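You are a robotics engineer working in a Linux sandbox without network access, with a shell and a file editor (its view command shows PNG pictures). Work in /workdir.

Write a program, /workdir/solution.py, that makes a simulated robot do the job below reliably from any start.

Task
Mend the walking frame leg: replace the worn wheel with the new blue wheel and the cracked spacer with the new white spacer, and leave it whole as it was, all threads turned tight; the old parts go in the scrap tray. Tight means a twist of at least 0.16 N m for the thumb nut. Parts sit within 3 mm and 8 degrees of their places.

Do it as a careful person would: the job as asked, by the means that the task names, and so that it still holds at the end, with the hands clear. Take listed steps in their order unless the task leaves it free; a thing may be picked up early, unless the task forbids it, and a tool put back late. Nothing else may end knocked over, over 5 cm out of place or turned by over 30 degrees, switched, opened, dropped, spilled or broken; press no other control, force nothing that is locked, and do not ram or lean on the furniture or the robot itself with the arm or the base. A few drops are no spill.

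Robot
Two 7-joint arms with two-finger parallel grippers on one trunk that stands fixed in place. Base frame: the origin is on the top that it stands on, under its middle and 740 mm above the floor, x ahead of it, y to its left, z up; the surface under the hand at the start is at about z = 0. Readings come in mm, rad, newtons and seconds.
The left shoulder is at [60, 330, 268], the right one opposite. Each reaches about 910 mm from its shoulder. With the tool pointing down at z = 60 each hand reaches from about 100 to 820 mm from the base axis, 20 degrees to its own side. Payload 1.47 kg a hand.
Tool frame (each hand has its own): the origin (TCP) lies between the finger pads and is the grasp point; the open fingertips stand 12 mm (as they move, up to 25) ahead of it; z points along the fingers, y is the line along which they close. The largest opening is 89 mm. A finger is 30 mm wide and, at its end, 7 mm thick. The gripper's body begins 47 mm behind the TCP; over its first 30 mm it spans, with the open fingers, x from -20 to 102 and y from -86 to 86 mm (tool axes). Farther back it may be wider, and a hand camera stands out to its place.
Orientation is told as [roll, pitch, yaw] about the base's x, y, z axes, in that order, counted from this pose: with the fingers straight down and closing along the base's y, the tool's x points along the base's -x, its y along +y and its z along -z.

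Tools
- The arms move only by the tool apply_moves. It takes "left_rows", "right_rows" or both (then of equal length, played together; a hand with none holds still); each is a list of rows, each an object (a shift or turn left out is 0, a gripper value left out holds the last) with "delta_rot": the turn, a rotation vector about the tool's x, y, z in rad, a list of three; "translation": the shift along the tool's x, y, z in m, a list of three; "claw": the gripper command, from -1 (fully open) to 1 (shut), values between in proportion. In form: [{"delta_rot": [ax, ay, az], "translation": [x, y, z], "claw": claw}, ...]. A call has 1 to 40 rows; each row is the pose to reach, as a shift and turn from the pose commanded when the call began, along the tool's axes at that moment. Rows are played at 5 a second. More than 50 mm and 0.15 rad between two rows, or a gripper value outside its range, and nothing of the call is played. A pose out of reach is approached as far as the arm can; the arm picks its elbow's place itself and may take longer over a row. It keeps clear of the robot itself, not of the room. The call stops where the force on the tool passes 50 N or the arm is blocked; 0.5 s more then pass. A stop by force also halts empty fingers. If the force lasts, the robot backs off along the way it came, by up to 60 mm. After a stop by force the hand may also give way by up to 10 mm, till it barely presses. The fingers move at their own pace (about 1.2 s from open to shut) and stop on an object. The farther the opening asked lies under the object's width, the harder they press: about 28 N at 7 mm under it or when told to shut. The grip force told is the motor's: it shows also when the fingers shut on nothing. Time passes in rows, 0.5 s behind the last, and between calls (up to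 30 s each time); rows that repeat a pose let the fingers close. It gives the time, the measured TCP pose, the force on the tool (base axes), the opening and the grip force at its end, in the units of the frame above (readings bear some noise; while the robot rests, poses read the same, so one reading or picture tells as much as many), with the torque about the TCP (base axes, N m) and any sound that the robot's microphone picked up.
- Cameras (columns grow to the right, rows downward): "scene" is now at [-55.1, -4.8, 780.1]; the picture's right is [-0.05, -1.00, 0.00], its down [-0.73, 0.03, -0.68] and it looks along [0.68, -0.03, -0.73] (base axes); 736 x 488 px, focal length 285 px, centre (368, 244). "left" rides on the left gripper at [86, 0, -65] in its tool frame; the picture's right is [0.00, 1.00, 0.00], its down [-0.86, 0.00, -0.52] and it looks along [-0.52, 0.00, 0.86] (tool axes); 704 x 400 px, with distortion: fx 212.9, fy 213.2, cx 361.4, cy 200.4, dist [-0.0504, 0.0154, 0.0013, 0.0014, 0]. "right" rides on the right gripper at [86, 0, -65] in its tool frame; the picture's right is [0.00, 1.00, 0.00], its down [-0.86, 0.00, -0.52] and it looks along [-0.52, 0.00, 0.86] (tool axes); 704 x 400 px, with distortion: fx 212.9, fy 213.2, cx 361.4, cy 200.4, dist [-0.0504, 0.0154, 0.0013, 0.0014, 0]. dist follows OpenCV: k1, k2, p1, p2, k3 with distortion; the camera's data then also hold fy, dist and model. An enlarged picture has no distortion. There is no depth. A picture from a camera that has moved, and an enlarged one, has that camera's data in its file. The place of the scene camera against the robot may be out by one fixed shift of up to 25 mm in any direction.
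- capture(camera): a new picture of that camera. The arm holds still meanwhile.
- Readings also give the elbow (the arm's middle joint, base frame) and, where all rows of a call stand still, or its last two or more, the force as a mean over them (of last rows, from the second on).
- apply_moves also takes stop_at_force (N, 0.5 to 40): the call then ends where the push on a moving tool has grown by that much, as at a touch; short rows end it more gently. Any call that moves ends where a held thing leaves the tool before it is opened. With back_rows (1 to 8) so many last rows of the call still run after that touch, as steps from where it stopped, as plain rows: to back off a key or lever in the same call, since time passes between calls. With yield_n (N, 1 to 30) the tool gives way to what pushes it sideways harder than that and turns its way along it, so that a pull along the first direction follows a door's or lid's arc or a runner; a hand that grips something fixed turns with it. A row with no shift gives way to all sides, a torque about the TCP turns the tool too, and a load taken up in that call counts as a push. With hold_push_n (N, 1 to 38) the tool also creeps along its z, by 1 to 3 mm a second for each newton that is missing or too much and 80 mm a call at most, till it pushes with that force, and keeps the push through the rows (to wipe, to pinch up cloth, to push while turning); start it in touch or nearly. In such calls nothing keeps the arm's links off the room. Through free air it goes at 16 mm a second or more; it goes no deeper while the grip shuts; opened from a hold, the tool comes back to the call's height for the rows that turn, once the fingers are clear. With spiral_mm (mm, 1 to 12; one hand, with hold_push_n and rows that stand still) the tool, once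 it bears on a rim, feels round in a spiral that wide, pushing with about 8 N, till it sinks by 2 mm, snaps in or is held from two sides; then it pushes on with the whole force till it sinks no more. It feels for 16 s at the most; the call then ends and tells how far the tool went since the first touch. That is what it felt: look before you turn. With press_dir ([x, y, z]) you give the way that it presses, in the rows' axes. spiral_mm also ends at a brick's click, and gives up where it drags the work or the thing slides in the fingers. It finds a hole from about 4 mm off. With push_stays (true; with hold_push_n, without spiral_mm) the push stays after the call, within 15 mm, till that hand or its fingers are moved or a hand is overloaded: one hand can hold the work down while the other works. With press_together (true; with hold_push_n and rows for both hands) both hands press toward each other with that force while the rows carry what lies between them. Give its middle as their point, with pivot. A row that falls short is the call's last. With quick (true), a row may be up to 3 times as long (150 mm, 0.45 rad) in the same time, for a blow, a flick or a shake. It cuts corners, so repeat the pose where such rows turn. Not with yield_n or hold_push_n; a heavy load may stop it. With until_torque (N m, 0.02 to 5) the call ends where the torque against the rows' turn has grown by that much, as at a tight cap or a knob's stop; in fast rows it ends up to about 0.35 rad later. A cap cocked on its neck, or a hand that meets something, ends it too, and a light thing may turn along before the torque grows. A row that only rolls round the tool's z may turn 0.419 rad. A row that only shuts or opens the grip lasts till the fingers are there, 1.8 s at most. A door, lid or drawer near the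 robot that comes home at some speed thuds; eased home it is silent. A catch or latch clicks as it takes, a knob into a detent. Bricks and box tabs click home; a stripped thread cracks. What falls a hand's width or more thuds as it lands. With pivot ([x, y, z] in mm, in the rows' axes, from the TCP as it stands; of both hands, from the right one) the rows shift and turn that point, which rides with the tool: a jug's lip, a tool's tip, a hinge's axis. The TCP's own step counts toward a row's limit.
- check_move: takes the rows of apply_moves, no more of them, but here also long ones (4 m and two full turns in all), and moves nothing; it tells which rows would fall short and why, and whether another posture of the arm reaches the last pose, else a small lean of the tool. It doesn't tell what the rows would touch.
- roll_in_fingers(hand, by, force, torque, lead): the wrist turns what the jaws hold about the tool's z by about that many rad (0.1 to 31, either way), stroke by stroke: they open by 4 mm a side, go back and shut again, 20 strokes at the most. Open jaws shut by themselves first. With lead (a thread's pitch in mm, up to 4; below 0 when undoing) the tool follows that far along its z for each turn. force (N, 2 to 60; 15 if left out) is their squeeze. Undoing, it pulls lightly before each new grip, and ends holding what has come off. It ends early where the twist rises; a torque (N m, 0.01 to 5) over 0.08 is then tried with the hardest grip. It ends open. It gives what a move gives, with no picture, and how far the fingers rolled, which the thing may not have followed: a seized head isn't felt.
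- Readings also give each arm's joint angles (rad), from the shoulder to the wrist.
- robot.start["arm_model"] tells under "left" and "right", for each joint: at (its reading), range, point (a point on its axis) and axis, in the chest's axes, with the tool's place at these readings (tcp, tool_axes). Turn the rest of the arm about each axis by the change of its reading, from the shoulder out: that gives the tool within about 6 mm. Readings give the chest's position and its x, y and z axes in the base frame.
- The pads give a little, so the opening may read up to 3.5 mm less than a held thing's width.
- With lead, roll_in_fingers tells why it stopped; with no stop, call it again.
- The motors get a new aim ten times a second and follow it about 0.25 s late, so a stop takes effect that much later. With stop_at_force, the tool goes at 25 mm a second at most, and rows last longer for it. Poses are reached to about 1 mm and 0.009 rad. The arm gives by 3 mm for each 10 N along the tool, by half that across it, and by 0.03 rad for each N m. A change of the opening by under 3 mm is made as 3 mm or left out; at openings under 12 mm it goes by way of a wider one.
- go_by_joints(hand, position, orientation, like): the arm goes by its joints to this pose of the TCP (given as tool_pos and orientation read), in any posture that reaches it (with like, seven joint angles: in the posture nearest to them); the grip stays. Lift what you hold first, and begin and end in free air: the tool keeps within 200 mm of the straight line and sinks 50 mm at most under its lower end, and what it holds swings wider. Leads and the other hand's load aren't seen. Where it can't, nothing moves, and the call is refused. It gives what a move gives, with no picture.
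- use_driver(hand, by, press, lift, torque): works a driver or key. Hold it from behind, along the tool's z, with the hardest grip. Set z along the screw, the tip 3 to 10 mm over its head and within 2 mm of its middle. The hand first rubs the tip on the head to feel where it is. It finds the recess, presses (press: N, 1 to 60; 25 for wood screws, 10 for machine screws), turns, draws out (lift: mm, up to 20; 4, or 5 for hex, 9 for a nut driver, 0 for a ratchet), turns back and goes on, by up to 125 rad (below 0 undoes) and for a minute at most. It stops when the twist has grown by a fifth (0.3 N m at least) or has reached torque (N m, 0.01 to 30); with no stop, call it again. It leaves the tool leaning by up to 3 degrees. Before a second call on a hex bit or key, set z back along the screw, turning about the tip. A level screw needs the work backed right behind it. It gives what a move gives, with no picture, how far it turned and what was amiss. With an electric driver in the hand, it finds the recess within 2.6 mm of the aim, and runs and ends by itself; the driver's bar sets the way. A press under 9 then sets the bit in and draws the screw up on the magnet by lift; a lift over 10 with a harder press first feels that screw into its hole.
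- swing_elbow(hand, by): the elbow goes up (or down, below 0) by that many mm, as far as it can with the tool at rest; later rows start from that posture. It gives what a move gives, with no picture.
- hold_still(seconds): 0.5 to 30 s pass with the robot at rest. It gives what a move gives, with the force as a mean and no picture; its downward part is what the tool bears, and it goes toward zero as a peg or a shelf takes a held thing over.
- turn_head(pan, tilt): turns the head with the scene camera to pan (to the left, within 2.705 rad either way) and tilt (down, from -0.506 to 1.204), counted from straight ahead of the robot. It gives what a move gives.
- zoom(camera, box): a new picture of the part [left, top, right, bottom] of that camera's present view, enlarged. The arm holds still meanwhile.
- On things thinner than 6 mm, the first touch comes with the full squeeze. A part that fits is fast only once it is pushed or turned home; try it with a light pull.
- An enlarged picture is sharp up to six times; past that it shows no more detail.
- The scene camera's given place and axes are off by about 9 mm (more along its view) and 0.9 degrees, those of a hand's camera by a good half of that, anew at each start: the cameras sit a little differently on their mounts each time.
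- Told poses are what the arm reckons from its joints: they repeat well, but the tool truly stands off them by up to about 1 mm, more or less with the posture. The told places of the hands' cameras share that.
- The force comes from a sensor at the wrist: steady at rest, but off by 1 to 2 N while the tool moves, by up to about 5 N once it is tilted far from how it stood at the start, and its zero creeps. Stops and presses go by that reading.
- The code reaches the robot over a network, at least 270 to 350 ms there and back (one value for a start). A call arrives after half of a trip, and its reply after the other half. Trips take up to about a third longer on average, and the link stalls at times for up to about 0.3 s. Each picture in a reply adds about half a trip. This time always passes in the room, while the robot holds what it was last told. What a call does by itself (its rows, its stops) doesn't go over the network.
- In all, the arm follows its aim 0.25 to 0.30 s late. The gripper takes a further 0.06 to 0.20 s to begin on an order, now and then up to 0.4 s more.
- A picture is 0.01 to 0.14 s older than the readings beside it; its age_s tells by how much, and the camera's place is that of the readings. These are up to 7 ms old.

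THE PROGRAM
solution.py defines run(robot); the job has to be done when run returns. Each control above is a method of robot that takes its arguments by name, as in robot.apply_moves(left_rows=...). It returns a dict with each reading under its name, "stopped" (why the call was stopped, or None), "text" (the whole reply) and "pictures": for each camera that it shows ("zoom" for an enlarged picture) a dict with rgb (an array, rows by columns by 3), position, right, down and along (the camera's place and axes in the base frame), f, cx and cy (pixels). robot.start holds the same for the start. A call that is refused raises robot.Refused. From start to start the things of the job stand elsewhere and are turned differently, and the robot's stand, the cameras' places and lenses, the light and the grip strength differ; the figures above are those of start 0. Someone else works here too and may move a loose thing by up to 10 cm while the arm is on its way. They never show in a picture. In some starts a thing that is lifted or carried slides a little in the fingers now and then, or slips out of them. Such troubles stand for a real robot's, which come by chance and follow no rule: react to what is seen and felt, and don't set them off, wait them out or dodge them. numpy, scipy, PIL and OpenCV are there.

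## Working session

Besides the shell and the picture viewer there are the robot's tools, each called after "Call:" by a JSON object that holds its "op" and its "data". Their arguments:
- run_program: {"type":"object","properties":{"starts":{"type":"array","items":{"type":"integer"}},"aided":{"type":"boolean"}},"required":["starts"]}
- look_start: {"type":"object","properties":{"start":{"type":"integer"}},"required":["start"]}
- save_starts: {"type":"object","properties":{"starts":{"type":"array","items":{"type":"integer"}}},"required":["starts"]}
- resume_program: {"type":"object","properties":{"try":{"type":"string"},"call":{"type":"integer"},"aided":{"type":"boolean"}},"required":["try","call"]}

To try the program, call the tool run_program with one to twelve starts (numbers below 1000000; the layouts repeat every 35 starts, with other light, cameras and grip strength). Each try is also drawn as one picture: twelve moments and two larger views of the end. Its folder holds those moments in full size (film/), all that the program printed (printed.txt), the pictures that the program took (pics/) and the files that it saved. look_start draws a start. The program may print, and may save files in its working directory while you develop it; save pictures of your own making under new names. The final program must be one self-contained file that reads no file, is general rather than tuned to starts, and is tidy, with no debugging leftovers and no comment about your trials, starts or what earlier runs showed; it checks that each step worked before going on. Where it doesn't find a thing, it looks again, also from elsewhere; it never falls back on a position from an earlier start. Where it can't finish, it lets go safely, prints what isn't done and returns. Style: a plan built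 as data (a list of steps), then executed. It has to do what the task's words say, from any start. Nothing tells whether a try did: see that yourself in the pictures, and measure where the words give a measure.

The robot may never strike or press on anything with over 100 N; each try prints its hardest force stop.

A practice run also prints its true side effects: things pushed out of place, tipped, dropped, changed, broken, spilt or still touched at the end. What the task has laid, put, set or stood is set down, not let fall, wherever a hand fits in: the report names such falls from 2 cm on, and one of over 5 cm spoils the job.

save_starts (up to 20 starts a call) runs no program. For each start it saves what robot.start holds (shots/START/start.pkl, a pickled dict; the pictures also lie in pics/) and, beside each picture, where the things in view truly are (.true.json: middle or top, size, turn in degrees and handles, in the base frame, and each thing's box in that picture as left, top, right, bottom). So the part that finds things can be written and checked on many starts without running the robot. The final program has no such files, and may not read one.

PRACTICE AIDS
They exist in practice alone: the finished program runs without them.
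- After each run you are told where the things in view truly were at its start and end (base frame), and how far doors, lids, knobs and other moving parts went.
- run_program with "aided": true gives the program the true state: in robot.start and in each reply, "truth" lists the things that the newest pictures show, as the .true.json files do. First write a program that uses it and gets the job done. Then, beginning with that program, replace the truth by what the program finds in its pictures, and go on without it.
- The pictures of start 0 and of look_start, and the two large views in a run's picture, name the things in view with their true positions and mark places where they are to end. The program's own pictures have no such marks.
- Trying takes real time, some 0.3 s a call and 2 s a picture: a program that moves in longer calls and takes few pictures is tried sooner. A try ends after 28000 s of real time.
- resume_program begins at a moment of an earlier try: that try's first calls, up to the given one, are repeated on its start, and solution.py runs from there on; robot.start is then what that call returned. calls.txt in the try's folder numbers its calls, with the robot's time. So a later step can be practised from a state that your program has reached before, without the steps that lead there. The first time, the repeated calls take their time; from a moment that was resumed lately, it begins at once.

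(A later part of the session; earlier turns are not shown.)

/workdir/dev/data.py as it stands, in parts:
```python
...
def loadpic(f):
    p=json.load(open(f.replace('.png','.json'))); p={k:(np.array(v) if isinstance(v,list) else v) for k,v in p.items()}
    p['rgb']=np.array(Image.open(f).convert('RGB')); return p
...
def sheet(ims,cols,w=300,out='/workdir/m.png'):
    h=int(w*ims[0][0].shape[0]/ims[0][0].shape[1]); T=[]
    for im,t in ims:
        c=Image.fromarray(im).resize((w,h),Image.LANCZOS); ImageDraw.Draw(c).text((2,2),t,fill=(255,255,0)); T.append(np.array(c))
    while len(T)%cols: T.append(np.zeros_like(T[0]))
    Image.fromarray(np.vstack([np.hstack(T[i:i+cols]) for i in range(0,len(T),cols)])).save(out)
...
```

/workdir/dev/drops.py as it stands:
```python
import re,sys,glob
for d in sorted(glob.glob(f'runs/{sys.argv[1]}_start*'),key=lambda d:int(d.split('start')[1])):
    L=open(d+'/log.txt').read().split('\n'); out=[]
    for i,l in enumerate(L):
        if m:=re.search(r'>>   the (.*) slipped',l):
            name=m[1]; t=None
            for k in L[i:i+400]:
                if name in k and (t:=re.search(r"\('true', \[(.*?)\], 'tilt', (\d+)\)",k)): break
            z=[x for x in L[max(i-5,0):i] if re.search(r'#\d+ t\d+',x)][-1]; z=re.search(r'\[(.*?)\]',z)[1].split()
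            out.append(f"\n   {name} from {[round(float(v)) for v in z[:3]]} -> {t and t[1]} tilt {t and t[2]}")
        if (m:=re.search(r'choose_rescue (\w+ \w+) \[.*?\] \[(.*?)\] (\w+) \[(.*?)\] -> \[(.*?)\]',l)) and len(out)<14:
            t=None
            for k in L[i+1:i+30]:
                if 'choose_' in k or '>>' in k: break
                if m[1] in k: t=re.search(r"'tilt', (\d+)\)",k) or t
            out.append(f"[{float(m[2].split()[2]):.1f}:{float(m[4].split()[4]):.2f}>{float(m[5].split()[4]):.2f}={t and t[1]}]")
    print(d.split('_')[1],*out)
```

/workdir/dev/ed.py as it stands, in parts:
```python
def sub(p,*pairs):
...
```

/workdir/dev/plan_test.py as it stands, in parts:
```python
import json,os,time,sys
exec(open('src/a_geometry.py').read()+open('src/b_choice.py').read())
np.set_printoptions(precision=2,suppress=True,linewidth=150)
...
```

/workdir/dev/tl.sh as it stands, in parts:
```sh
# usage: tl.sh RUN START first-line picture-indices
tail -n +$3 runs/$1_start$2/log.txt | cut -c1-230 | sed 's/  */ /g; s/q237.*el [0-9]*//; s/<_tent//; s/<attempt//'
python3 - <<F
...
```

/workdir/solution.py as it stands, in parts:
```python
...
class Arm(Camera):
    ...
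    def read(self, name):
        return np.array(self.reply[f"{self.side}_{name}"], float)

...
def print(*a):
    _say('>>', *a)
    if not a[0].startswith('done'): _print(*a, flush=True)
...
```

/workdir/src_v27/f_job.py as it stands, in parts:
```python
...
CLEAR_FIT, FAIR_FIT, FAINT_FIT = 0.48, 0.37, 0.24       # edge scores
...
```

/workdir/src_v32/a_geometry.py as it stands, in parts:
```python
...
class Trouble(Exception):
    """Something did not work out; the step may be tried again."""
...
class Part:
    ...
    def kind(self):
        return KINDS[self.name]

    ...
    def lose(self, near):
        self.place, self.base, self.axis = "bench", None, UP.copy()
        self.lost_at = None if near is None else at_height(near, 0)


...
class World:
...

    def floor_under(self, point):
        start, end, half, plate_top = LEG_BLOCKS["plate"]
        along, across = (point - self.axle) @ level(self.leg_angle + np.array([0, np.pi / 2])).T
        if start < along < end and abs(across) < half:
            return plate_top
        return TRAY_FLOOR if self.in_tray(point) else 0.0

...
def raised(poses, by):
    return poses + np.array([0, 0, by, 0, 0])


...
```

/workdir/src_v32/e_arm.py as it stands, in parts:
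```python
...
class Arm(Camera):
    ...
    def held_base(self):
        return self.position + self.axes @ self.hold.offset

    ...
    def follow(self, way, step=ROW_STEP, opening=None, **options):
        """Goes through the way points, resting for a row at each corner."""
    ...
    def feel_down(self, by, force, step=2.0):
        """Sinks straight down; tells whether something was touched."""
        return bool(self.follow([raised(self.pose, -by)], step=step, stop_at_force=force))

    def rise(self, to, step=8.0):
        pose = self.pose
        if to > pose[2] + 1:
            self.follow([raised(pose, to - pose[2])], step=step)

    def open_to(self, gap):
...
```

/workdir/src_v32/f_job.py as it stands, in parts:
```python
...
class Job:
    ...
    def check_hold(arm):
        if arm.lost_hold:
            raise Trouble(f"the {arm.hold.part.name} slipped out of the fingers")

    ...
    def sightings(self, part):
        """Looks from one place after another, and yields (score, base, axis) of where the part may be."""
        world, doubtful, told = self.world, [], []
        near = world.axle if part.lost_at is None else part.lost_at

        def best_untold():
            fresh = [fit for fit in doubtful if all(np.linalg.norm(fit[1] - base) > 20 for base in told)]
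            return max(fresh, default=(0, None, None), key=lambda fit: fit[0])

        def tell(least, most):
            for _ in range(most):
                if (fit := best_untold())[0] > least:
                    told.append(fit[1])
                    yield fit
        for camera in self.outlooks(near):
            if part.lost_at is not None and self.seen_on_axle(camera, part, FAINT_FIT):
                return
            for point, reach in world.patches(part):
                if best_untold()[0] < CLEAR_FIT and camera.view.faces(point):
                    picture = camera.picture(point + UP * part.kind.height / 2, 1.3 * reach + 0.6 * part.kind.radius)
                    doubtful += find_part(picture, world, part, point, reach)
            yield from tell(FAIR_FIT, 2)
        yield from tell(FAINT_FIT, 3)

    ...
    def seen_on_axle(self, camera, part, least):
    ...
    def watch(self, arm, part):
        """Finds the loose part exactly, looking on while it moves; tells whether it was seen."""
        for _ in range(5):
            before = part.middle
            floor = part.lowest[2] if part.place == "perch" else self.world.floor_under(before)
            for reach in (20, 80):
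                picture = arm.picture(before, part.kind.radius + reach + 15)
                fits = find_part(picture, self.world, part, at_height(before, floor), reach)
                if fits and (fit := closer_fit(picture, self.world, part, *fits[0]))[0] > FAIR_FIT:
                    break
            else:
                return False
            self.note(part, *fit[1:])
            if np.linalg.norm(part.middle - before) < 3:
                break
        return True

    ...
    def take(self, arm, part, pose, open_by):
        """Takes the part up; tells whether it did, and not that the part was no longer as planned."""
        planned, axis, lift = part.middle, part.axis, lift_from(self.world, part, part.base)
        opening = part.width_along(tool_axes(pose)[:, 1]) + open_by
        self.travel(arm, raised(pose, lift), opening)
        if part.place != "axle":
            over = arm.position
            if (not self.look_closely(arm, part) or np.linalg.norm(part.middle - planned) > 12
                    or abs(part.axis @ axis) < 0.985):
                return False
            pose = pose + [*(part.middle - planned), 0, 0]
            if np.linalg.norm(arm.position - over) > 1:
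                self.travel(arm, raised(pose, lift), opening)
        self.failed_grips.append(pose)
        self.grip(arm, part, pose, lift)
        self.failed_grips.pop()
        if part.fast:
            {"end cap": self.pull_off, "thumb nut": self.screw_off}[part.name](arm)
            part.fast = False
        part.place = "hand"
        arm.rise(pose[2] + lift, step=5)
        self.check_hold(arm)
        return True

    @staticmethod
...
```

View /workdir/runs/032_start22/film.png

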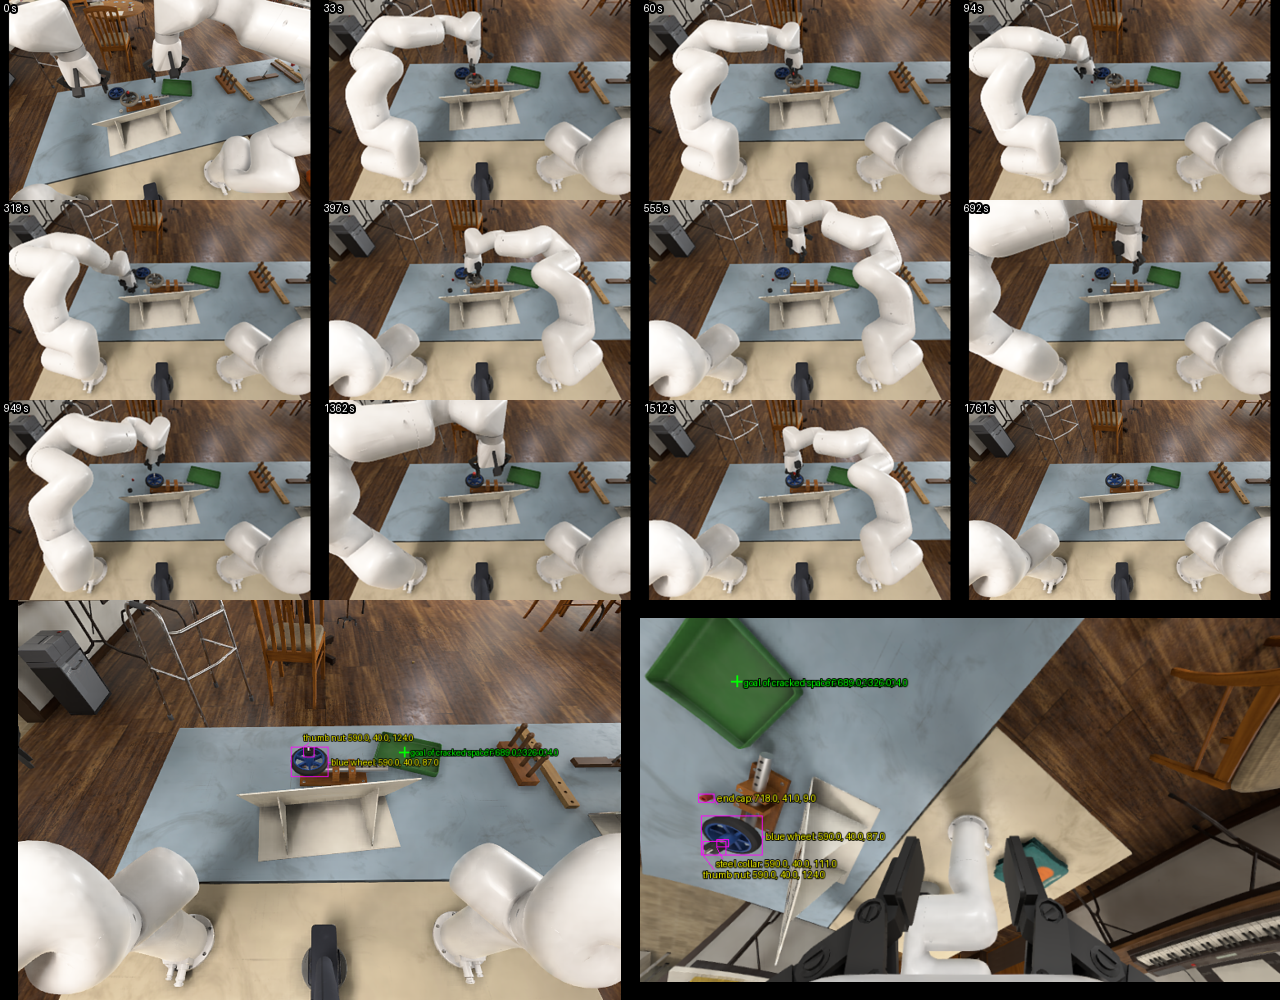

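```bash
cd /workdir && for s in 17 22; do n=$(grep -n "does not go down" runs/032_start$s/log.txt | head -1 | cut -d: -f1); sed -n "$((n-17)),$((n+3))p" runs/032_start$s/log.txt | cut -c1-215 | sed 's/  */ /g; s/q237.*el [0-9]*//; s/<_dropping_go//'; echo; done
```

```text
 choose_transfer white spacer right [634.04 -12.43 30.91 -1.49 0.52] -> [542.9 -66.93 82.91 -1.09 0.52] axle cost 51
 #106 t435 r go [630.3 -11.7 78.3 -1.47 0.52] F [ 0.1 -0.6 0. ] Mz 0.05 gap 46.0 
 find_part #107 white spacer [633. -6. 0.] 20 [(0.54, [631.1, -7.1, 8.0], 1), (0.54, [631.1, -7.1, 8.0], 1)] ('true', [631.0, -4.0, 8.0], 'tilt', 0)
 #108 t439 r grip<take [631.7 -13.2 50.8 -1.49 0.52] F [-0.4 -0.6 0.3] Mz 0.01 gap 46.0 
 #109 t441 r grip<take [631.9 -13.6 30.7 -1.49 0.52] F [-0.3 -0.5 0.5] Mz 0.01 gap 46.0 
 #110 t443 r open_to<grip [631.7 -13.7 30.5 -1.49 0.52] F [-0.4 -0.4 0.7] Mz 0.01 gap 22.8 
 #111 t445 r rise<take [631.6 -13.5 79.2 -1.49 0.52] F [-0.2 -0.6 0.4] Mz 0.02 gap 22.8 
 #112 t449 r go [543. -67.5 198.1 -1.09 0.52] F [-0.4 -0.7 0.4] Mz -0.02 gap 22.8 
 find_held #113 white spacer 0.32 [ 9.24 0. 29.35] was [ 9.41 0. 29.76] ('true', [539.0, -59.0, 175.0], 'tilt', 0)
 #114 t451 r settle<thread_on [542.6 -66.6 181.1 -1.09 0.52] F [-0.4 -0.8 0. ] Mz -0.02 gap 22.8 
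 #115 t452 r settle<thread_on [543.6 -66.6 182.6 -1.09 0.52] F [-0.4 -0.9 0.4] Mz -0.02 gap 22.8 
 #116 t457 r feel_down<thread_on [543.7 -67.8 162. -1.09 0.51] F [ 1.1 -2.6 1.8] Mz -0.02 gap 22.8 
 #117 t458 r feel_down<thread_on [543.7 -68. 156.5 -1.09 0.52] F [ 1.3 -1.2 -0.4] Mz -0.03 gap 22.8  stopped in row 4 (right hand): the force on the tool changed by as much as wa
 #118 t461 r feel_down<thread_on [544. -68. 140.7 -1.09 0.52] F [ 2.3 -1.1 -2.3] Mz -0.03 gap 22.8  stopped in row 7 (right hand): the force on the tool changed by as much as wa
 #119 t463 r feel_down<thread_on [544.2 -68.1 131.1 -1.09 0.52] F [ 2.4 -3. 0.3] Mz 0.0 gap 22.3  stopped in row 6 (right hand): the force on the tool changed by as much as was 
 #120 t464 r feel_down<thread_on [544.1 -68.1 129.3 -1.09 0.51] F [ 3.8 -2.1 -2.8] Mz -0.03 gap 22.3  stopped in row 3 (right hand): the force on the tool changed by as much as wa
 #121 t467 r feel_down<thread_on [543.9 -67.9 106.4 -1.09 0.51] F [ 3.7 -2.3 -2.8] Mz -0.05 gap 22.3  stopped in row 10 (right hand): the force on the tool changed by as much as w
 >> the white spacer does not go down the axle
 #122 t472 r rise<rise_clear [543.1 -67.7 202. -1.09 0.52] F [-0.7 -0.3 0.2] Mz -0.03 gap 22.3 
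 #123 t476 r go [665.5 34.5 78.6 -1.45 0.52] F [-0.2 -0.6 0.8] Mz 0.02 gap 22.3 
 #124 t479 r feel_down<set_down [664.9 33.8 42.2 -1.45 0.52] F [-0.4 -0.7 0.6] Mz 0.01 gap 22.3 

 choose_transfer white spacer left [560.56 115.28 30.91 0.98 0.52] -> [593.79 45.13 82.91 0.9 0.52] axle cost 102
 #274 t809 l unfold<call_out [508.7 132.3 369.8 -0.42 0.01] F [ 0. -0.4 0.1] Mz 0.01 gap 88.8 
 #275 t812 l go [560.8 114.7 78.4 0.98 0.52] F [-0.4 -0.7 0.1] Mz -0.01 gap 45.9 
 find_part #276 white spacer [557. 110. 0.] 20 [(0.61, [558.7, 111.5, 8.0], 1), (0.61, [558.7, 111.5, 8.0], 1)] ('true', [558.0, 111.0, 8.0], 'tilt', 0)
 #277 t817 l grip<take [562.4 115.6 51.4 0.98 0.52] F [-0.3 -1. -0.2] Mz -0.02 gap 45.9 
 #278 t819 l grip<take [562.3 117. 30.8 0.98 0.52] F [-0.4 -0.5 -0.1] Mz 0.01 gap 45.9 
 #279 t821 l open_to<grip [562.4 117. 31.2 0.98 0.52] F [-0.2 -0.5 0. ] Mz 0.01 gap 23.7 
 #280 t824 l rise<take [562.6 117. 78.6 0.98 0.53] F [-0.1 -0.7 0. ] Mz -0.02 gap 23.7 
 #281 t828 l go [593.1 44.9 198.2 0.9 0.51] F [-0.8 -0.8 -0.4] Mz 0.02 gap 23.7 
 find_held #282 white spacer 0.35 [ 9.64 0. 30.03] was [ 9.78 -0. 30.35] ('true', [588.0, 39.0, 175.0], 'tilt', 0)
 #283 t829 l settle<thread_on [593.9 44.8 182.5 0.9 0.52] F [ 0. -0.4 -0.2] Mz -0.01 gap 23.7 
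 #284 t834 l feel_down<thread_on [594.5 45.7 161.6 0.9 0.52] F [0.4 1.9 0.5] Mz -0.02 gap 23.7 
 #285 t836 l feel_down<thread_on [594.6 45.7 145.7 0.9 0.52] F [-0.2 0.6 0.3] Mz -0.02 gap 23.7  stopped in row 8 (left hand): the force on the tool changed by as much as was
 #286 t838 l feel_down<thread_on [594.7 45.7 145.7 0.9 0.53] F [-0.6 -0.3 0.3] Mz -0.03 gap 23.7  stopped in row 3 (left hand): the force on the tool changed by as much as was
 #287 t839 l feel_down<thread_on [594.7 46. 145.1 0.9 0.53] F [-0.2 -0.6 -0.2] Mz -0.04 gap 23.7  stopped in row 3 (left hand): the force on the tool changed by as much as was
 #288 t841 l feel_down<thread_on [594.7 45.6 145.7 0.9 0.52] F [0. 0. 0.1] Mz -0.01 gap 23.7  stopped in row 3 (left hand): the force on the tool changed by as much as was as
 #289 t846 l feel_down<thread_on [594.4 46. 83.1 0.9 0.53] F [0.4 0.7 0.8] Mz -0.04 gap 23.7  stopped in row 23 (left hand): the force on the tool changed by as much as was a
 >> the white spacer does not go down the axle
 #290 t852 l rise<rise_clear [593.6 45.5 199.9 0.9 0.53] F [-0.2 -0.9 -0.1] Mz -0.03 gap 23.7 
 #291 t857 l go [594.8 319.6 79.9 0.97 0.52] F [-0.1 -1.1 0.1] Mz -0.03 gap 23.7 
 #292 t860 l feel_down<set_down [594.6 320.2 43.2 0.97 0.52] F [ 0.1 -0.7 -0.1] Mz -0.03 gap 23.7 
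```

```bash
cd /workdir && python3 dev/drops.py 032; grep -h DROPS runs/032_*/log.txt | wc -l; grep -c DROPPING runs/032_*/log.txt | tr '\n' ' '
```

```text
start0 
   thumb nut from [489, -509, 75] -> 509.0, -432.0, 8.0 tilt 0 
   worn wheel from [737, -480, 102] -> 770.0, -387.0, 36.0 tilt 13 [1.0:-0.24>0.00=0]
start8 
   worn wheel from [691, -311, 99] -> 683.0, -312.0, 23.0 tilt 0 
   cracked spacer from [646, -397, 82] -> 656.0, -175.0, 8.0 tilt 0 [1.0:0.00>0.00=0] [1.0:0.00>0.00=0] [1.0:0.26>0.26=0] 
   blue wheel from [640, 224, 175] -> 661.0, 222.0, 19.0 tilt 0
start17 
   cracked spacer from [622, -476, 84] -> 609.0, -427.0, 12.0 tilt 0 
   end cap from [541, -61, 194] -> 580.0, 24.0, 9.0 tilt 88 [0.0:0.00>0.00=88] [0.0:0.52>-0.52=0]
start18 
   steel collar from [464, 115, 75] -> 539.0, -10.0, 171.0 tilt 180 
   end cap from [539, -10, 194] -> 580.0, -35.0, 22.0 tilt 135
start20 
   blue wheel from [591, -11, 212] -> 502.0, 84.0, 19.0 tilt 0 
   blue wheel from [504, 83, 74] -> 501.0, 83.0, 19.0 tilt 0 
   thumb nut from [590, -11, 194] -> 617.0, 45.0, 8.0 tilt 180 [1.0:0.26>0.26=180]
start21 
   blue wheel from [640, -119, 217] -> 775.0, 0.0, 19.0 tilt 0 
   end cap from [640, -112, 193] -> 531.0, 240.0, 10.0 tilt 135 [-0.7:0.52>-0.52=88] [0.0:0.00>0.00=88] [0.0:0.52>-0.52=0]
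start22 
   end cap from [617, 214, 42] -> 618.0, 218.0, 9.0 tilt 0 
   worn wheel from [673, -360, 99] -> 833.0, 575.0, -721.0 tilt 0 
   cracked spacer from [705, -277, 84] -> None tilt None 
   worn wheel from [587, 31, 217] -> 833.0, 575.0, -721.0 tilt 0 
   worn wheel from [595, -12, 201] -> 833.0, 575.0, -721.0 tilt 0 
   worn wheel from [590, 6, 199] -> 833.0, 575.0, -721.0 tilt 0 
   worn wheel from [593, -6, 200] -> 833.0, 575.0, -721.0 tilt 0 
   worn wheel from [592, 0, 201] -> 833.0, 575.0, -721.0 tilt 0 
   worn wheel from [591, 39, 186] -> 833.0, 575.0, -721.0 tilt 0 
   worn wheel from [589, 40, 185] -> None tilt None
start24 
   worn wheel from [699, -281, 98] -> 701.0, -280.0, 23.0 tilt 0 
   cracked spacer from [734, -378, 84] -> 619.0, -201.0, 8.0 tilt 180 [0.1:-0.52>-0.52=180] [0.0:0.00>0.00=180] [1.0:0.26>0.26=180]
start26 
   end cap from [591, 65, 75] -> 840.0, 0.0, 9.0 tilt 0 
   blue wheel from [590, -60, 216] -> 697.0, 129.0, 19.0 tilt 180
start30 
   thumb nut from [716, 166, 74] -> 712.0, 162.0, 8.0 tilt 0 
   blue wheel from [541, 90, 214] -> 659.0, 303.0, 19.0 tilt 0 
   end cap from [541, 90, 193] -> 540.0, 90.0, 145.0 tilt 0
start32 
   white spacer from [546, 44, 199] -> 539.0, 39.0, 175.0 tilt 180 
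   blue wheel from [541, 41, 217] -> 409.0, 451.0, 19.0 tilt 0
start34 
   steel collar from [591, 90, 194] -> 511.0, 23.0, 5.0 tilt 180 [1.0:0.00>0.00=180] 
   end cap from [590, 90, 193] -> 505.0, 190.0, 9.0 tilt 88 [0.0:0.26>0.26=88] [0.0:0.00>0.00=88] [0.0:0.52>-0.52=0]
12
runs/032_start0/log.txt:2 runs/032_start17/log.txt:2 runs/032_start18/log.txt:2 runs/032_start20/log.txt:2 runs/032_start21/log.txt:2 runs/032_start22/log.txt:2 runs/032_start24/log.txt:2 runs/032_start26/log.txt:2 runs/032_start30/log.txt:2 runs/032_start32/log.txt:2 runs/032_start34/log.txt:2 runs/032_start8/log.txt:2 
```

```bash
cd /workdir && python3 - <<'E'
import sys; sys.path.insert(0,'dev')
from ed import sub
sub('src/f_job.py',
('''        for _ in range(5):
            self.check_hold(arm)
            if arm.held_base[2] < rest + 5:
                break
            arm.feel_down(arm.held_base[2] - rest + 4, 6, step=3)
        else:
            raise Trouble(f"the {part.name} does not go down the axle")
''','''        for force in (6, 6, 8, 10, 12, 12, 12):
            if arm.held_base[2] > rest + 5:
                arm.feel_down(arm.held_base[2] - rest + 4, force, step=3)
            self.check_hold(arm)
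        if arm.held_base[2] > rest + 5:
            raise Trouble(f"the {part.name} does not go down the axle")
'''),
('''            if part.lost_at is not None and self.seen_on_axle(camera, part, FAINT_FIT):
''','''            if part.lost_at is not None and world.seat_is_free(part) and self.seen_on_axle(camera, part, FAINT_FIT):
'''),
('''        part.place = "hand"
        arm.rise(pose[2] + lift, step=5)
        self.check_hold(arm)
        return True
''','''        if arm.rise(pose[2] + lift, step=5) and not arm.lost_hold:
            part.lose(part.middle)
            raise Trouble(f"the {part.name} does not come free")
        part.place = "hand"
        self.check_hold(arm)
        return True
'''))
sub('src/e_arm.py',
('''        pose = self.pose
        if to > pose[2] + 1:
            self.follow([raised(pose, to - pose[2])], step=step)
''','''        """Goes straight up to this height; tells whether it was stopped."""
        pose = self.pose
        return to > pose[2] + 1 and bool(self.follow([raised(pose, to - pose[2])], step=step))
'''))
sub('src/a_geometry.py',
('''    def floor_under(self, point):''','''    def seat_is_free(self, part):
        return not any(other.place == "axle" and other.kind.seat >= part.kind.seat for other in self.parts.values())

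    def floor_under(self, point):'''))
E
grep -n "rise<take" runs/027_*/log.txt runs/03[12]_*/log.txt | grep stopped | cut -c1-260 | sed 's/  */ /g; s/q237.*el [0-9]*//' | head; python3 build.py && awk 'length>120' solution.py | wc -l; python3 -m pyflakes solution.py 2>&1 | head -5
```

```text
runs/027_start16/log.txt:164: #156 t551 l rise<take [490.4 212.9 48.3 -0.26 -0.01] F [-0.3 0.5 -0.3] Mz -0.02 gap 0.0  stopped in row 5 (left hand): the held thing left the tool; the commanded pose is now the measured one
runs/031_start20/log.txt:422: #409 t1028 l rise<take [640.3 141.1 52.3 -0.31 -0. ] F [ 0.7 -0.4 -0.2] Mz 0.01 gap 0.0  stopped in row 6 (left hand): the held thing left the tool; the commanded pose is now the measured one
runs/032_start20/log.txt:174: #164 t596 l rise<take [504. 82.7 73.8 -0.31 -0.01] F [-0.1 -0.2 -0.3] Mz 0.02 gap 0.0  stopped in row 6 (left hand): the held thing left the tool; the commanded pose is now the measured one
runs/032_start22/log.txt:469: #445 t1404 r rise<take [583. 33.5 138.4 0.61 0.09] F [-0.9 -2.2 0.5] Mz -0.03 gap 31.8  stops so far: 1 stopped in row 20 (right hand): the arm was blocked; the commanded pose is now the mea
runs/032_start22/log.txt:482: #456 t1436 r rise<take [583.7 33.9 138.5 0.61 0.1 ] F [ 0.2 -1.9 0.7] Mz -0.01 gap 31.8  stops so far: 2 stopped in row 20 (right hand): the arm was blocked; the commanded pose is now the mea
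runs/032_start22/log.txt:496: #468 t1467 r rise<take [592.8 34.4 119.6 -1.2 0.51] F [0.9 0.4 0. ] Mz -0.13 gap 31.1  stops so far: 3, the hardest at 54 N stopped in row 11 (right hand): the force on the tool passed its lim
runs/032_start22/log.txt:515: #484 t1512 r rise<take [583. 33.5 138.6 0.61 0.11] F [-0.7 -1.2 1.1] Mz 0.0 gap 31.8  stops so far: 7, the hardest at 65 N stopped in row 20 (right hand): the arm was blocked; the commanded 
runs/032_start22/log.txt:529: #496 t1545 r rise<take [583.4 34. 138.6 0.61 0.11] F [-1. -1.4 1.4] Mz 0.0 gap 31.8  stops so far: 8, the hardest at 65 N stopped in row 20 (right hand): the arm was blocked; the commanded 
runs/032_start22/log.txt:542: #507 t1576 r rise<take [583. 33.4 138.5 0.61 0.11] F [-0.7 -1.6 0.9] Mz 0.01 gap 31.4  stops so far: 9, the hardest at 65 N stopped in row 20 (right hand): the arm was blocked; the commanded
runs/032_start22/log.txt:556: #519 t1608 r rise<take [590.7 39.4 186.4 1.41 -0.27] F [ 0. -0.7 1. ] Mz -0.03 gap 0.0  stops so far: 9, the hardest at 65 N stopped in row 15 (right hand): the held thing left the tool; t
1831 lines
0
python3.13: No module named pyflakes
```

Call:
{"op": "run_program", "data": {"starts": [100,101,102,103,104,105,106,107,108,109,110,111]}}

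```text
start 100: the program ran to its end; ended at 885 s after 239 calls; force stops 0; side effects: none; picture: runs/033_start100/film.png
truly, at the start (base frame, mm): blue wheel middle [658.0, 303.0, 19.0], turned -99.0 degrees; thumb nut middle [540.0, 90.0, 124.0], turned 90.0 degrees; end cap middle [540.0, 90.0, 144.0], turned 90.0 degrees; worn wheel middle [540.0, 90.0, 87.0], turned 90.0 degrees; cracked spacer middle [540.0, 90.0, 60.0], turned 90.0 degrees; scrap tray top [648.0, -267.0, 4.0], turned 111.0 degrees; leaflet middle [301.0, 1.0, 133.0], turned 94.0 degrees
truly, at the end (base frame, mm): blue wheel middle [540.0, 90.0, 87.0], turned -100.0 degrees; steel collar middle [540.0, 90.0, 111.0], turned 86.0 degrees; thumb nut middle [540.0, 90.0, 124.0], turned -176.0 degrees; end cap middle [540.0, 90.0, 144.0], turned 89.0 degrees; worn wheel middle [658.0, -297.0, 23.0], turned 86.0 degrees; cracked spacer middle [624.0, -207.0, 12.0], turned -139.0 degrees; scrap tray top [648.0, -267.0, 4.0], turned 111.0 degrees; yarn peg middle [510.0, -660.0, 69.0], turned 90.0 degrees
done: look over the bench
done: find the blue wheel
done: find the white spacer
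done: pull off the end cap
done: unscrew the thumb nut
done: lift off the steel collar
done: lift off the worn wheel
done: lift off the cracked spacer
done: gather what has strayed
done: fit the white spacer
done: fit the blue wheel
done: refit the steel collar
done: screw the thumb nut on tight
done: press the end cap on
done: leave the worn wheel in the scrap tray
done: leave the cracked spacer in the scrap tray
done: take the hands clear

start 101: the program ran to its end; ended at 816 s after 205 calls; force stops 0; side effects: none; picture: runs/033_start101/film.png
truly, at the start (base frame, mm): white spacer middle [702.0, 41.0, 8.0], turned 28.0 degrees; blue wheel middle [561.0, 148.0, 19.0], turned -105.0 degrees; thumb nut middle [540.0, -110.0, 124.0], turned 90.0 degrees; end cap middle [540.0, -110.0, 144.0], turned 90.0 degrees; worn wheel middle [540.0, -110.0, 87.0], turned 90.0 degrees; cracked spacer middle [540.0, -110.0, 60.0], turned 90.0 degrees; scrap tray top [677.0, -324.0, 4.0], turned 73.0 degrees; leaflet middle [312.0, -17.0, 133.0], turned 88.0 degrees
truly, at the end (base frame, mm): white spacer middle [540.0, -110.0, 60.0], turned 57.0 degrees; blue wheel middle [540.0, -110.0, 87.0], turned -101.0 degrees; steel collar middle [540.0, -110.0, 111.0], turned 69.0 degrees; thumb nut middle [540.0, -110.0, 124.0], turned -19.0 degrees; end cap middle [540.0, -110.0, 144.0], turned 91.0 degrees; worn wheel middle [687.0, -293.0, 23.0], turned 92.0 degrees; cracked spacer middle [661.0, -382.0, 12.0], turned -87.0 degrees; scrap tray top [677.0, -324.0, 4.0], turned 73.0 degrees
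done: look over the bench
done: find the blue wheel
done: find the white spacer
done: pull off the end cap
done: unscrew the thumb nut
done: lift off the steel collar
done: lift off the worn wheel
done: lift off the cracked spacer
done: gather what has strayed
done: fit the white spacer
done: fit the blue wheel
done: refit the steel collar
done: screw the thumb nut on tight
done: press the end cap on
done: leave the worn wheel in the scrap tray
done: leave the cracked spacer in the scrap tray
done: take the hands clear

start 102: the program ran to its end; ended at 935 s after 263 calls; force stops 0; side effects: none; picture: runs/033_start102/film.png
truly, at the start (base frame, mm): white spacer middle [586.0, 288.0, 8.0], turned -58.0 degrees; blue wheel middle [472.0, 333.0, 19.0], turned -177.0 degrees; thumb nut middle [540.0, 40.0, 124.0], turned 90.0 degrees; end cap middle [540.0, 40.0, 144.0], turned 90.0 degrees; worn wheel middle [540.0, 40.0, 87.0], turned 90.0 degrees; cracked spacer middle [540.0, 40.0, 60.0], turned 90.0 degrees; scrap tray top [657.0, -325.0, 4.0], turned 81.0 degrees; leaflet middle [328.0, -7.0, 133.0], turned 97.0 degrees
truly, at the end (base frame, mm): white spacer middle [540.0, 40.0, 60.0], turned -40.0 degrees; blue wheel middle [540.0, 40.0, 87.0], turned -174.0 degrees; steel collar middle [540.0, 40.0, 111.0], turned 90.0 degrees; thumb nut middle [540.0, 40.0, 124.0], turned 106.0 degrees; end cap middle [540.0, 40.0, 144.0], turned 110.0 degrees; worn wheel middle [652.0, -361.0, 23.0], turned 84.0 degrees; cracked spacer middle [670.0, -266.0, 12.0], turned -141.0 degrees; scrap tray top [657.0, -325.0, 4.0], turned 81.0 degrees; yarn peg middle [510.0, -710.0, 69.0], turned 90.0 degrees
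done: look over the bench
done: find the blue wheel
done: find the white spacer
done: pull off the end cap
done: unscrew the thumb nut
done: lift off the steel collar
done: lift off the worn wheel
done: lift off the cracked spacer
done: gather what has strayed
done: fit the white spacer
done: fit the blue wheel
done: refit the steel collar
  the thumb nut slipped out of the fingers
done: screw the thumb nut on tight
done: press the end cap on
done: leave the worn wheel in the scrap tray
done: leave the cracked spacer in the scrap tray
done: take the hands clear

start 103: the program ran to its end; ended at 860 s after 229 calls; force stops 0; side effects: none; picture: runs/033_start103/film.png
truly, at the start (base frame, mm): white spacer middle [665.0, -16.0, 8.0], turned 145.0 degrees; blue wheel middle [363.0, 245.0, 19.0], turned -80.0 degrees; steel collar middle [540.0, -60.0, 111.0], turned 90.0 degrees; thumb nut middle [540.0, -60.0, 124.0], turned 90.0 degrees; end cap middle [540.0, -60.0, 144.0], turned 90.0 degrees; worn wheel middle [540.0, -60.0, 87.0], turned 90.0 degrees; cracked spacer middle [540.0, -60.0, 60.0], turned 90.0 degrees; scrap tray top [621.0, -432.0, 4.0], turned 86.0 degrees; leaflet middle [288.0, -157.0, 133.0], turned 90.0 degrees
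truly, at the end (base frame, mm): white spacer middle [540.0, -60.0, 60.0], turned -177.0 degrees; blue wheel middle [540.0, -60.0, 87.0], turned -23.0 degrees; steel collar middle [540.0, -60.0, 111.0], turned 142.0 degrees; thumb nut middle [540.0, -60.0, 124.0], turned -87.0 degrees; end cap middle [540.0, -60.0, 144.0], turned 104.0 degrees; worn wheel middle [620.0, -463.0, 23.0], turned 93.0 degrees; cracked spacer middle [627.0, -368.0, 12.0], turned 178.0 degrees; scrap tray top [621.0, -432.0, 4.0], turned 86.0 degrees
done: look over the bench
done: find the blue wheel
done: find the white spacer
done: pull off the end cap
done: unscrew the thumb nut
done: lift off the steel collar
done: lift off the worn wheel
done: lift off the cracked spacer
done: gather what has strayed
done: fit the white spacer
done: fit the blue wheel
done: refit the steel collar
done: screw the thumb nut on tight
done: press the end cap on
done: leave the worn wheel in the scrap tray
done: leave the cracked spacer in the scrap tray
done: take the hands clear

start 104: the program ran to its end; ended at 912 s after 237 calls; force stops 0; side effects: none; picture: runs/033_start104/film.png
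truly, at the start (base frame, mm): white spacer middle [689.0, 248.0, 8.0], turned -138.0 degrees; blue wheel middle [564.0, 385.0, 19.0], turned -7.0 degrees; steel collar middle [590.0, 90.0, 111.0], turned 90.0 degrees; thumb nut middle [590.0, 90.0, 124.0], turned 90.0 degrees; end cap middle [590.0, 90.0, 144.0], turned 90.0 degrees; worn wheel middle [590.0, 90.0, 87.0], turned 90.0 degrees; cracked spacer middle [590.0, 90.0, 60.0], turned 90.0 degrees; scrap tray top [730.0, -249.0, 4.0], turned 93.0 degrees; leaflet middle [371.0, 35.0, 133.0], turned 80.0 degrees
truly, at the end (base frame, mm): white spacer middle [590.0, 90.0, 60.0], turned -144.0 degrees; blue wheel middle [590.0, 90.0, 87.0], turned 8.0 degrees; steel collar middle [590.0, 90.0, 111.0], turned 89.0 degrees; thumb nut middle [590.0, 90.0, 124.0], turned 163.0 degrees; end cap middle [590.0, 90.0, 144.0], turned 90.0 degrees; worn wheel middle [732.0, -285.0, 23.0], turned 101.0 degrees; cracked spacer middle [731.0, -187.0, 12.0], turned -79.0 degrees; scrap tray top [730.0, -249.0, 4.0], turned 93.0 degrees
done: look over the bench
done: find the blue wheel
done: find the white spacer
done: pull off the end cap
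done: unscrew the thumb nut
done: lift off the steel collar
done: lift off the worn wheel
done: lift off the cracked spacer
done: gather what has strayed
done: fit the white spacer
done: fit the blue wheel
done: refit the steel collar
done: screw the thumb nut on tight
done: press the end cap on
done: leave the worn wheel in the scrap tray
done: leave the cracked spacer in the scrap tray
done: take the hands clear

start 105: the program ran to its end; ended at 899 s after 228 calls; force stops 0; side effects: none; picture: runs/033_start105/film.png
truly, at the start (base frame, mm): white spacer middle [622.0, 163.0, 8.0], turned -119.0 degrees; blue wheel middle [636.0, 41.0, 19.0], turned 41.0 degrees; thumb nut middle [640.0, -110.0, 124.0], turned 90.0 degrees; end cap middle [640.0, -110.0, 144.0], turned 90.0 degrees; worn wheel middle [640.0, -110.0, 87.0], turned 90.0 degrees; scrap tray top [746.0, -452.0, 4.0], turned 73.0 degrees; leaflet middle [403.0, -186.0, 133.0], turned 86.0 degrees
truly, at the end (base frame, mm): white spacer middle [640.0, -110.0, 60.0], turned -81.0 degrees; blue wheel middle [640.0, -110.0, 87.0], turned -39.0 degrees; steel collar middle [640.0, -110.0, 111.0], turned 89.0 degrees; thumb nut middle [640.0, -110.0, 124.0], turned 102.0 degrees; end cap middle [640.0, -110.0, 144.0], turned 86.0 degrees; worn wheel middle [756.0, -424.0, 23.0], turned 73.0 degrees; cracked spacer middle [728.0, -511.0, 12.0], turned -141.0 degrees; scrap tray top [746.0, -452.0, 4.0], turned 73.0 degrees
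done: look over the bench
done: find the blue wheel
done: find the white spacer
done: pull off the end cap
done: unscrew the thumb nut
done: lift off the steel collar
done: lift off the worn wheel
done: lift off the cracked spacer
done: gather what has strayed
done: fit the white spacer
done: fit the blue wheel
done: refit the steel collar
done: screw the thumb nut on tight
done: press the end cap on
done: leave the worn wheel in the scrap tray
done: leave the cracked spacer in the scrap tray
done: take the hands clear

start 106: the program ran to its end; ended at 923 s after 226 calls; force stops 0; side effects: none; picture: runs/033_start106/film.png
truly, at the start (base frame, mm): white spacer middle [748.0, 102.0, 8.0], turned 166.0 degrees; blue wheel middle [640.0, 58.0, 19.0], turned -175.0 degrees; steel collar middle [640.0, -110.0, 111.0], turned 90.0 degrees; thumb nut middle [640.0, -110.0, 124.0], turned 90.0 degrees; end cap middle [640.0, -110.0, 144.0], turned 90.0 degrees; worn wheel middle [640.0, -110.0, 87.0], turned 90.0 degrees; scrap tray top [757.0, -442.0, 4.0], turned 94.0 degrees; leaflet middle [382.0, -53.0, 133.0], turned 91.0 degrees
truly, at the end (base frame, mm): white spacer middle [640.0, -110.0, 60.0], turned 150.0 degrees; blue wheel middle [640.0, -110.0, 87.0], turned 100.0 degrees; steel collar middle [640.0, -110.0, 111.0], turned 90.0 degrees; thumb nut middle [640.0, -110.0, 124.0], turned 118.0 degrees; end cap middle [640.0, -110.0, 144.0], turned 53.0 degrees; worn wheel middle [754.0, -409.0, 23.0], turned 74.0 degrees; cracked spacer middle [726.0, -505.0, 12.0], turned -152.0 degrees; scrap tray top [757.0, -442.0, 4.0], turned 94.0 degrees
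done: look over the bench
done: find the blue wheel
done: find the white spacer
done: pull off the end cap
done: unscrew the thumb nut
done: lift off the steel collar
done: lift off the worn wheel
done: lift off the cracked spacer
done: gather what has strayed
done: fit the white spacer
done: fit the blue wheel
done: refit the steel collar
done: screw the thumb nut on tight
done: press the end cap on
done: leave the worn wheel in the scrap tray
done: leave the cracked spacer in the scrap tray
done: take the hands clear

start 107: the program ran to its end; ended at 1305 s after 450 calls; force stops 0; side effects: none; picture: runs/033_start107/film.png
truly, at the start (base frame, mm): white spacer middle [457.0, -31.0, 8.0], turned 10.0 degrees; blue wheel middle [683.0, 122.0, 19.0], turned -54.0 degrees; steel collar middle [540.0, -10.0, 111.0], turned 90.0 degrees; thumb nut middle [540.0, -10.0, 124.0], turned 90.0 degrees; end cap middle [540.0, -10.0, 144.0], turned 90.0 degrees; worn wheel middle [540.0, -10.0, 87.0], turned 90.0 degrees; cracked spacer middle [540.0, -10.0, 60.0], turned 90.0 degrees; scrap tray top [632.0, -351.0, 4.0], turned 91.0 degrees; leaflet middle [323.0, 16.0, 133.0], turned 91.0 degrees
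truly, at the end (base frame, mm): white spacer middle [540.0, -10.0, 60.0], turned 28.0 degrees; blue wheel middle [540.0, -10.0, 87.0], turned -63.0 degrees; steel collar middle [422.0, -3.0, 12.0], turned -144.0 degrees; thumb nut middle [540.0, 116.0, 8.0], turned -60.0 degrees; end cap middle [690.0, -110.0, 9.0], turned 91.0 degrees; worn wheel middle [636.0, -327.0, 23.0], turned 178.0 degrees; cracked spacer middle [633.0, -419.0, 12.0], turned -102.0 degrees; scrap tray top [631.0, -358.0, 4.0], turned 92.0 degrees
done: look over the bench
done: find the blue wheel
done: find the white spacer
done: pull off the end cap
done: unscrew the thumb nut
  the steel collar slipped out of the fingers
done: lift off the steel collar
  the worn wheel slipped out of the fingers
  the worn wheel slipped out of the fingers
done: lift off the worn wheel
done: lift off the cracked spacer
done: gather what has strayed
done: fit the white spacer
  the blue wheel slipped out of the fingers
done: fit the blue wheel
  the steel collar slipped out of the fingers
  the steel collar is not as it was
  the steel collar is not as it was
  the steel collar is not as it was
  the steel collar is not as it was
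  the steel collar is not as it was
  the steel collar is not as it was
  the fingers missed the steel collar
  the steel collar is not as it was
  the steel collar is not as it was
  the fingers missed the steel collar
  the steel collar is not as it was
  the steel collar is not as it was
  the steel collar is not as it was
  the steel collar is not as it was
  the steel collar is not as it was
  the steel collar is not as it was
  the fingers missed the steel collar
  the steel collar is not as it was
  the steel collar is not as it was
  the steel collar is not as it was
  the steel collar is not as it was
  the steel collar is not as it was
  the steel collar is not as it was
  the steel collar is not as it was
  the steel collar is not as it was
  the steel collar does not get to the axle
  the steel collar is not as it was
  the steel collar is not as it was
  the steel collar is not as it was
  the fingers missed the steel collar
  the steel collar is not as it was
  the steel collar is not as it was
  the steel collar is not as it was
  the steel collar is not as it was
  the steel collar is not as it was
  the steel collar is not as it was
  the steel collar is not as it was
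  the steel collar is not as it was
  the steel collar does not get to the axle
  the steel collar is not as it was
  the steel collar is not as it was
  the steel collar is not as it was
  the steel collar is not as it was
  the steel collar is not as it was
  the steel collar is not as it was
  the steel collar is not as it was
  the steel collar is not as it was
  the steel collar does not get to the axle
not done: refit the steel collar; screw the thumb nut on tight; press the end cap on; leave the worn wheel in the scrap tray; leave the cracked spacer in the scrap tray; take the hands clear

start 108: the program ran to its end; ended at 927 s after 256 calls; force stops 0; side effects: none; picture: runs/033_start108/film.png
truly, at the start (base frame, mm): white spacer middle [567.0, 215.0, 8.0], turned -99.0 degrees; blue wheel middle [541.0, 373.0, 19.0], turned -34.0 degrees; thumb nut middle [540.0, 90.0, 124.0], turned 90.0 degrees; end cap middle [540.0, 90.0, 144.0], turned 90.0 degrees; worn wheel middle [540.0, 90.0, 87.0], turned 90.0 degrees; scrap tray top [691.0, -76.0, 4.0], turned 86.0 degrees; leaflet middle [310.0, 33.0, 133.0], turned 99.0 degrees; scrap tray middle [691.0, -76.0, 13.0], turned 86.0 degrees
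truly, at the end (base frame, mm): white spacer middle [540.0, 90.0, 60.0], turned -125.0 degrees; blue wheel middle [540.0, 90.0, 87.0], turned -33.0 degrees; steel collar middle [540.0, 90.0, 111.0], turned 77.0 degrees; thumb nut middle [540.0, 90.0, 124.0], turned 96.0 degrees; end cap middle [540.0, 90.0, 144.0], turned 96.0 degrees; worn wheel middle [692.0, -47.0, 23.0], turned 6.0 degrees; cracked spacer middle [686.0, -143.0, 12.0], turned 42.0 degrees; scrap tray top [691.0, -76.0, 4.0], turned 86.0 degrees; yarn peg middle [510.0, -660.0, 69.0], turned 90.0 degrees
done: look over the bench
done: find the blue wheel
done: find the white spacer
done: pull off the end cap
done: unscrew the thumb nut
done: lift off the steel collar
done: lift off the worn wheel
done: lift off the cracked spacer
done: gather what has strayed
done: fit the white spacer
done: fit the blue wheel
  the steel collar is not as it was
done: refit the steel collar
done: screw the thumb nut on tight
done: press the end cap on
done: leave the worn wheel in the scrap tray
done: leave the cracked spacer in the scrap tray
done: take the hands clear

start 109: the program ran to its end; ended at 901 s after 257 calls; force stops 0; side effects: none; picture: runs/033_start109/film.png
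truly, at the start (base frame, mm): white spacer middle [534.0, 67.0, 8.0], turned -107.0 degrees; blue wheel middle [573.0, 255.0, 19.0], turned -34.0 degrees; steel collar middle [540.0, -10.0, 111.0], turned 90.0 degrees; thumb nut middle [540.0, -10.0, 124.0], turned 90.0 degrees; end cap middle [540.0, -10.0, 144.0], turned 90.0 degrees; worn wheel middle [540.0, -10.0, 87.0], turned 90.0 degrees; cracked spacer middle [540.0, -10.0, 60.0], turned 90.0 degrees; scrap tray top [687.0, -218.0, 4.0], turned 81.0 degrees; leaflet middle [290.0, 2.0, 133.0], turned 91.0 degrees
truly, at the end (base frame, mm): white spacer middle [540.0, -10.0, 60.0], turned -112.0 degrees; blue wheel middle [540.0, -10.0, 87.0], turned -38.0 degrees; steel collar middle [540.0, -10.0, 111.0], turned 92.0 degrees; thumb nut middle [540.0, -10.0, 124.0], turned -81.0 degrees; end cap middle [540.0, -10.0, 144.0], turned 100.0 degrees; worn wheel middle [693.0, -193.0, 23.0], turned 90.0 degrees; cracked spacer middle [679.0, -282.0, 12.0], turned -111.0 degrees; scrap tray top [687.0, -218.0, 4.0], turned 81.0 degrees
done: look over the bench
done: find the blue wheel
done: find the white spacer
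done: pull off the end cap
done: unscrew the thumb nut
done: lift off the steel collar
done: lift off the worn wheel
done: lift off the cracked spacer
done: gather what has strayed
done: fit the white spacer
done: fit the blue wheel
done: refit the steel collar
done: screw the thumb nut on tight
done: press the end cap on
done: leave the worn wheel in the scrap tray
done: leave the cracked spacer in the scrap tray
done: take the hands clear

start 110: the program ran to its end; ended at 854 s after 202 calls; force stops 0; side effects: none; picture: runs/033_start110/film.png
truly, at the start (base frame, mm): white spacer middle [578.0, 56.0, 8.0], turned -39.0 degrees; blue wheel middle [793.0, -190.0, 19.0], turned -1.0 degrees; steel collar middle [640.0, -110.0, 111.0], turned 90.0 degrees; thumb nut middle [640.0, -110.0, 124.0], turned 90.0 degrees; end cap middle [640.0, -110.0, 144.0], turned 90.0 degrees; worn wheel middle [640.0, -110.0, 87.0], turned 90.0 degrees; scrap tray top [771.0, -432.0, 4.0], turned 60.0 degrees; leaflet middle [414.0, -114.0, 133.0], turned 93.0 degrees
truly, at the end (base frame, mm): white spacer middle [640.0, -110.0, 60.0], turned -42.0 degrees; blue wheel middle [640.0, -110.0, 87.0], turned -48.0 degrees; steel collar middle [640.0, -110.0, 111.0], turned 88.0 degrees; thumb nut middle [640.0, -110.0, 124.0], turned 75.0 degrees; end cap middle [640.0, -110.0, 144.0], turned 132.0 degrees; worn wheel middle [756.0, -461.0, 23.0], turned 70.0 degrees; cracked spacer middle [775.0, -362.0, 12.0], turned 101.0 degrees; scrap tray top [771.0, -432.0, 4.0], turned 60.0 degrees
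done: look over the bench
done: find the blue wheel
done: find the white spacer
done: pull off the end cap
done: unscrew the thumb nut
done: lift off the steel collar
done: lift off the worn wheel
done: lift off the cracked spacer
done: gather what has strayed
done: fit the white spacer
done: fit the blue wheel
done: refit the steel collar
done: screw the thumb nut on tight
done: press the end cap on
done: leave the worn wheel in the scrap tray
done: leave the cracked spacer in the scrap tray
done: take the hands clear

start 111: the program ran to its end; ended at 65 s after 56 calls; force stops 0; side effects: none; picture: runs/033_start111/film.png
truly, at the start (base frame, mm): blue wheel middle [482.0, 254.0, 19.0], turned 139.0 degrees; scrap tray top [708.0, -286.0, 4.0], turned 89.0 degrees; leaflet middle [414.0, 13.0, 123.0], turned 22.0 degrees
truly, at the end (base frame, mm): blue wheel middle [482.0, 254.0, 19.0], turned 139.0 degrees; scrap tray top [708.0, -286.0, 4.0], turned 89.0 degrees
  the leg is not in sight
  the leg is not in sight
  the leg is not in sight
  the leg is not in sight
  the leg is not in sight
  the leg is not in sight
  the leg is not in sight
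  the leg is not in sight
not done: look over the bench; find the blue wheel; find the white spacer; pull off the end cap; unscrew the thumb nut; lift off the steel collar; lift off the worn wheel; lift off the cracked spacer; gather what has strayed; fit the white spacer; fit the blue wheel; refit the steel collar; screw the thumb nut on tight; press the end cap on; leave the worn wheel in the scrap tray; leave the cracked spacer in the scrap tray; take the hands clear
```

```bash
cd /workdir && cp solution.py /workdir/dev/fallback_v33.py; rm -rf src_v33; cp -r src src_v33
ls runs/033_start107/pics | wc -l; tail -5 runs/033_start107/calls.txt | cut -c1-200; python3 - <<'E'
exec(open('/workdir/dev/data.py').read())
F=sorted(glob.glob('runs/033_start107/pics/*.png'),key=lambda f:int(os.path.basename(f).split('_')[0]))
print([os.path.basename(f) for f in F[-12:]])
sel=F[-100::9]
sheet([(loadpic(f)['rgb'],os.path.basename(f)) for f in sel],4,w=350)
E
```

```text
436
446 1289.1 s zoom
447 1291.1 s zoom
448 1299.2 s apply_moves
449 1302.7 s apply_moves
450 1305.0 s go_by_joints
['475_zoom.png', '476_zoom.png', '477_zoom.png', '480_zoom.png', '481_zoom.png', '483_zoom.png', '484_zoom.png', '486_zoom.png', '487_zoom.png', '489_zoom.png', '490_zoom.png', '491_zoom.png']
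```

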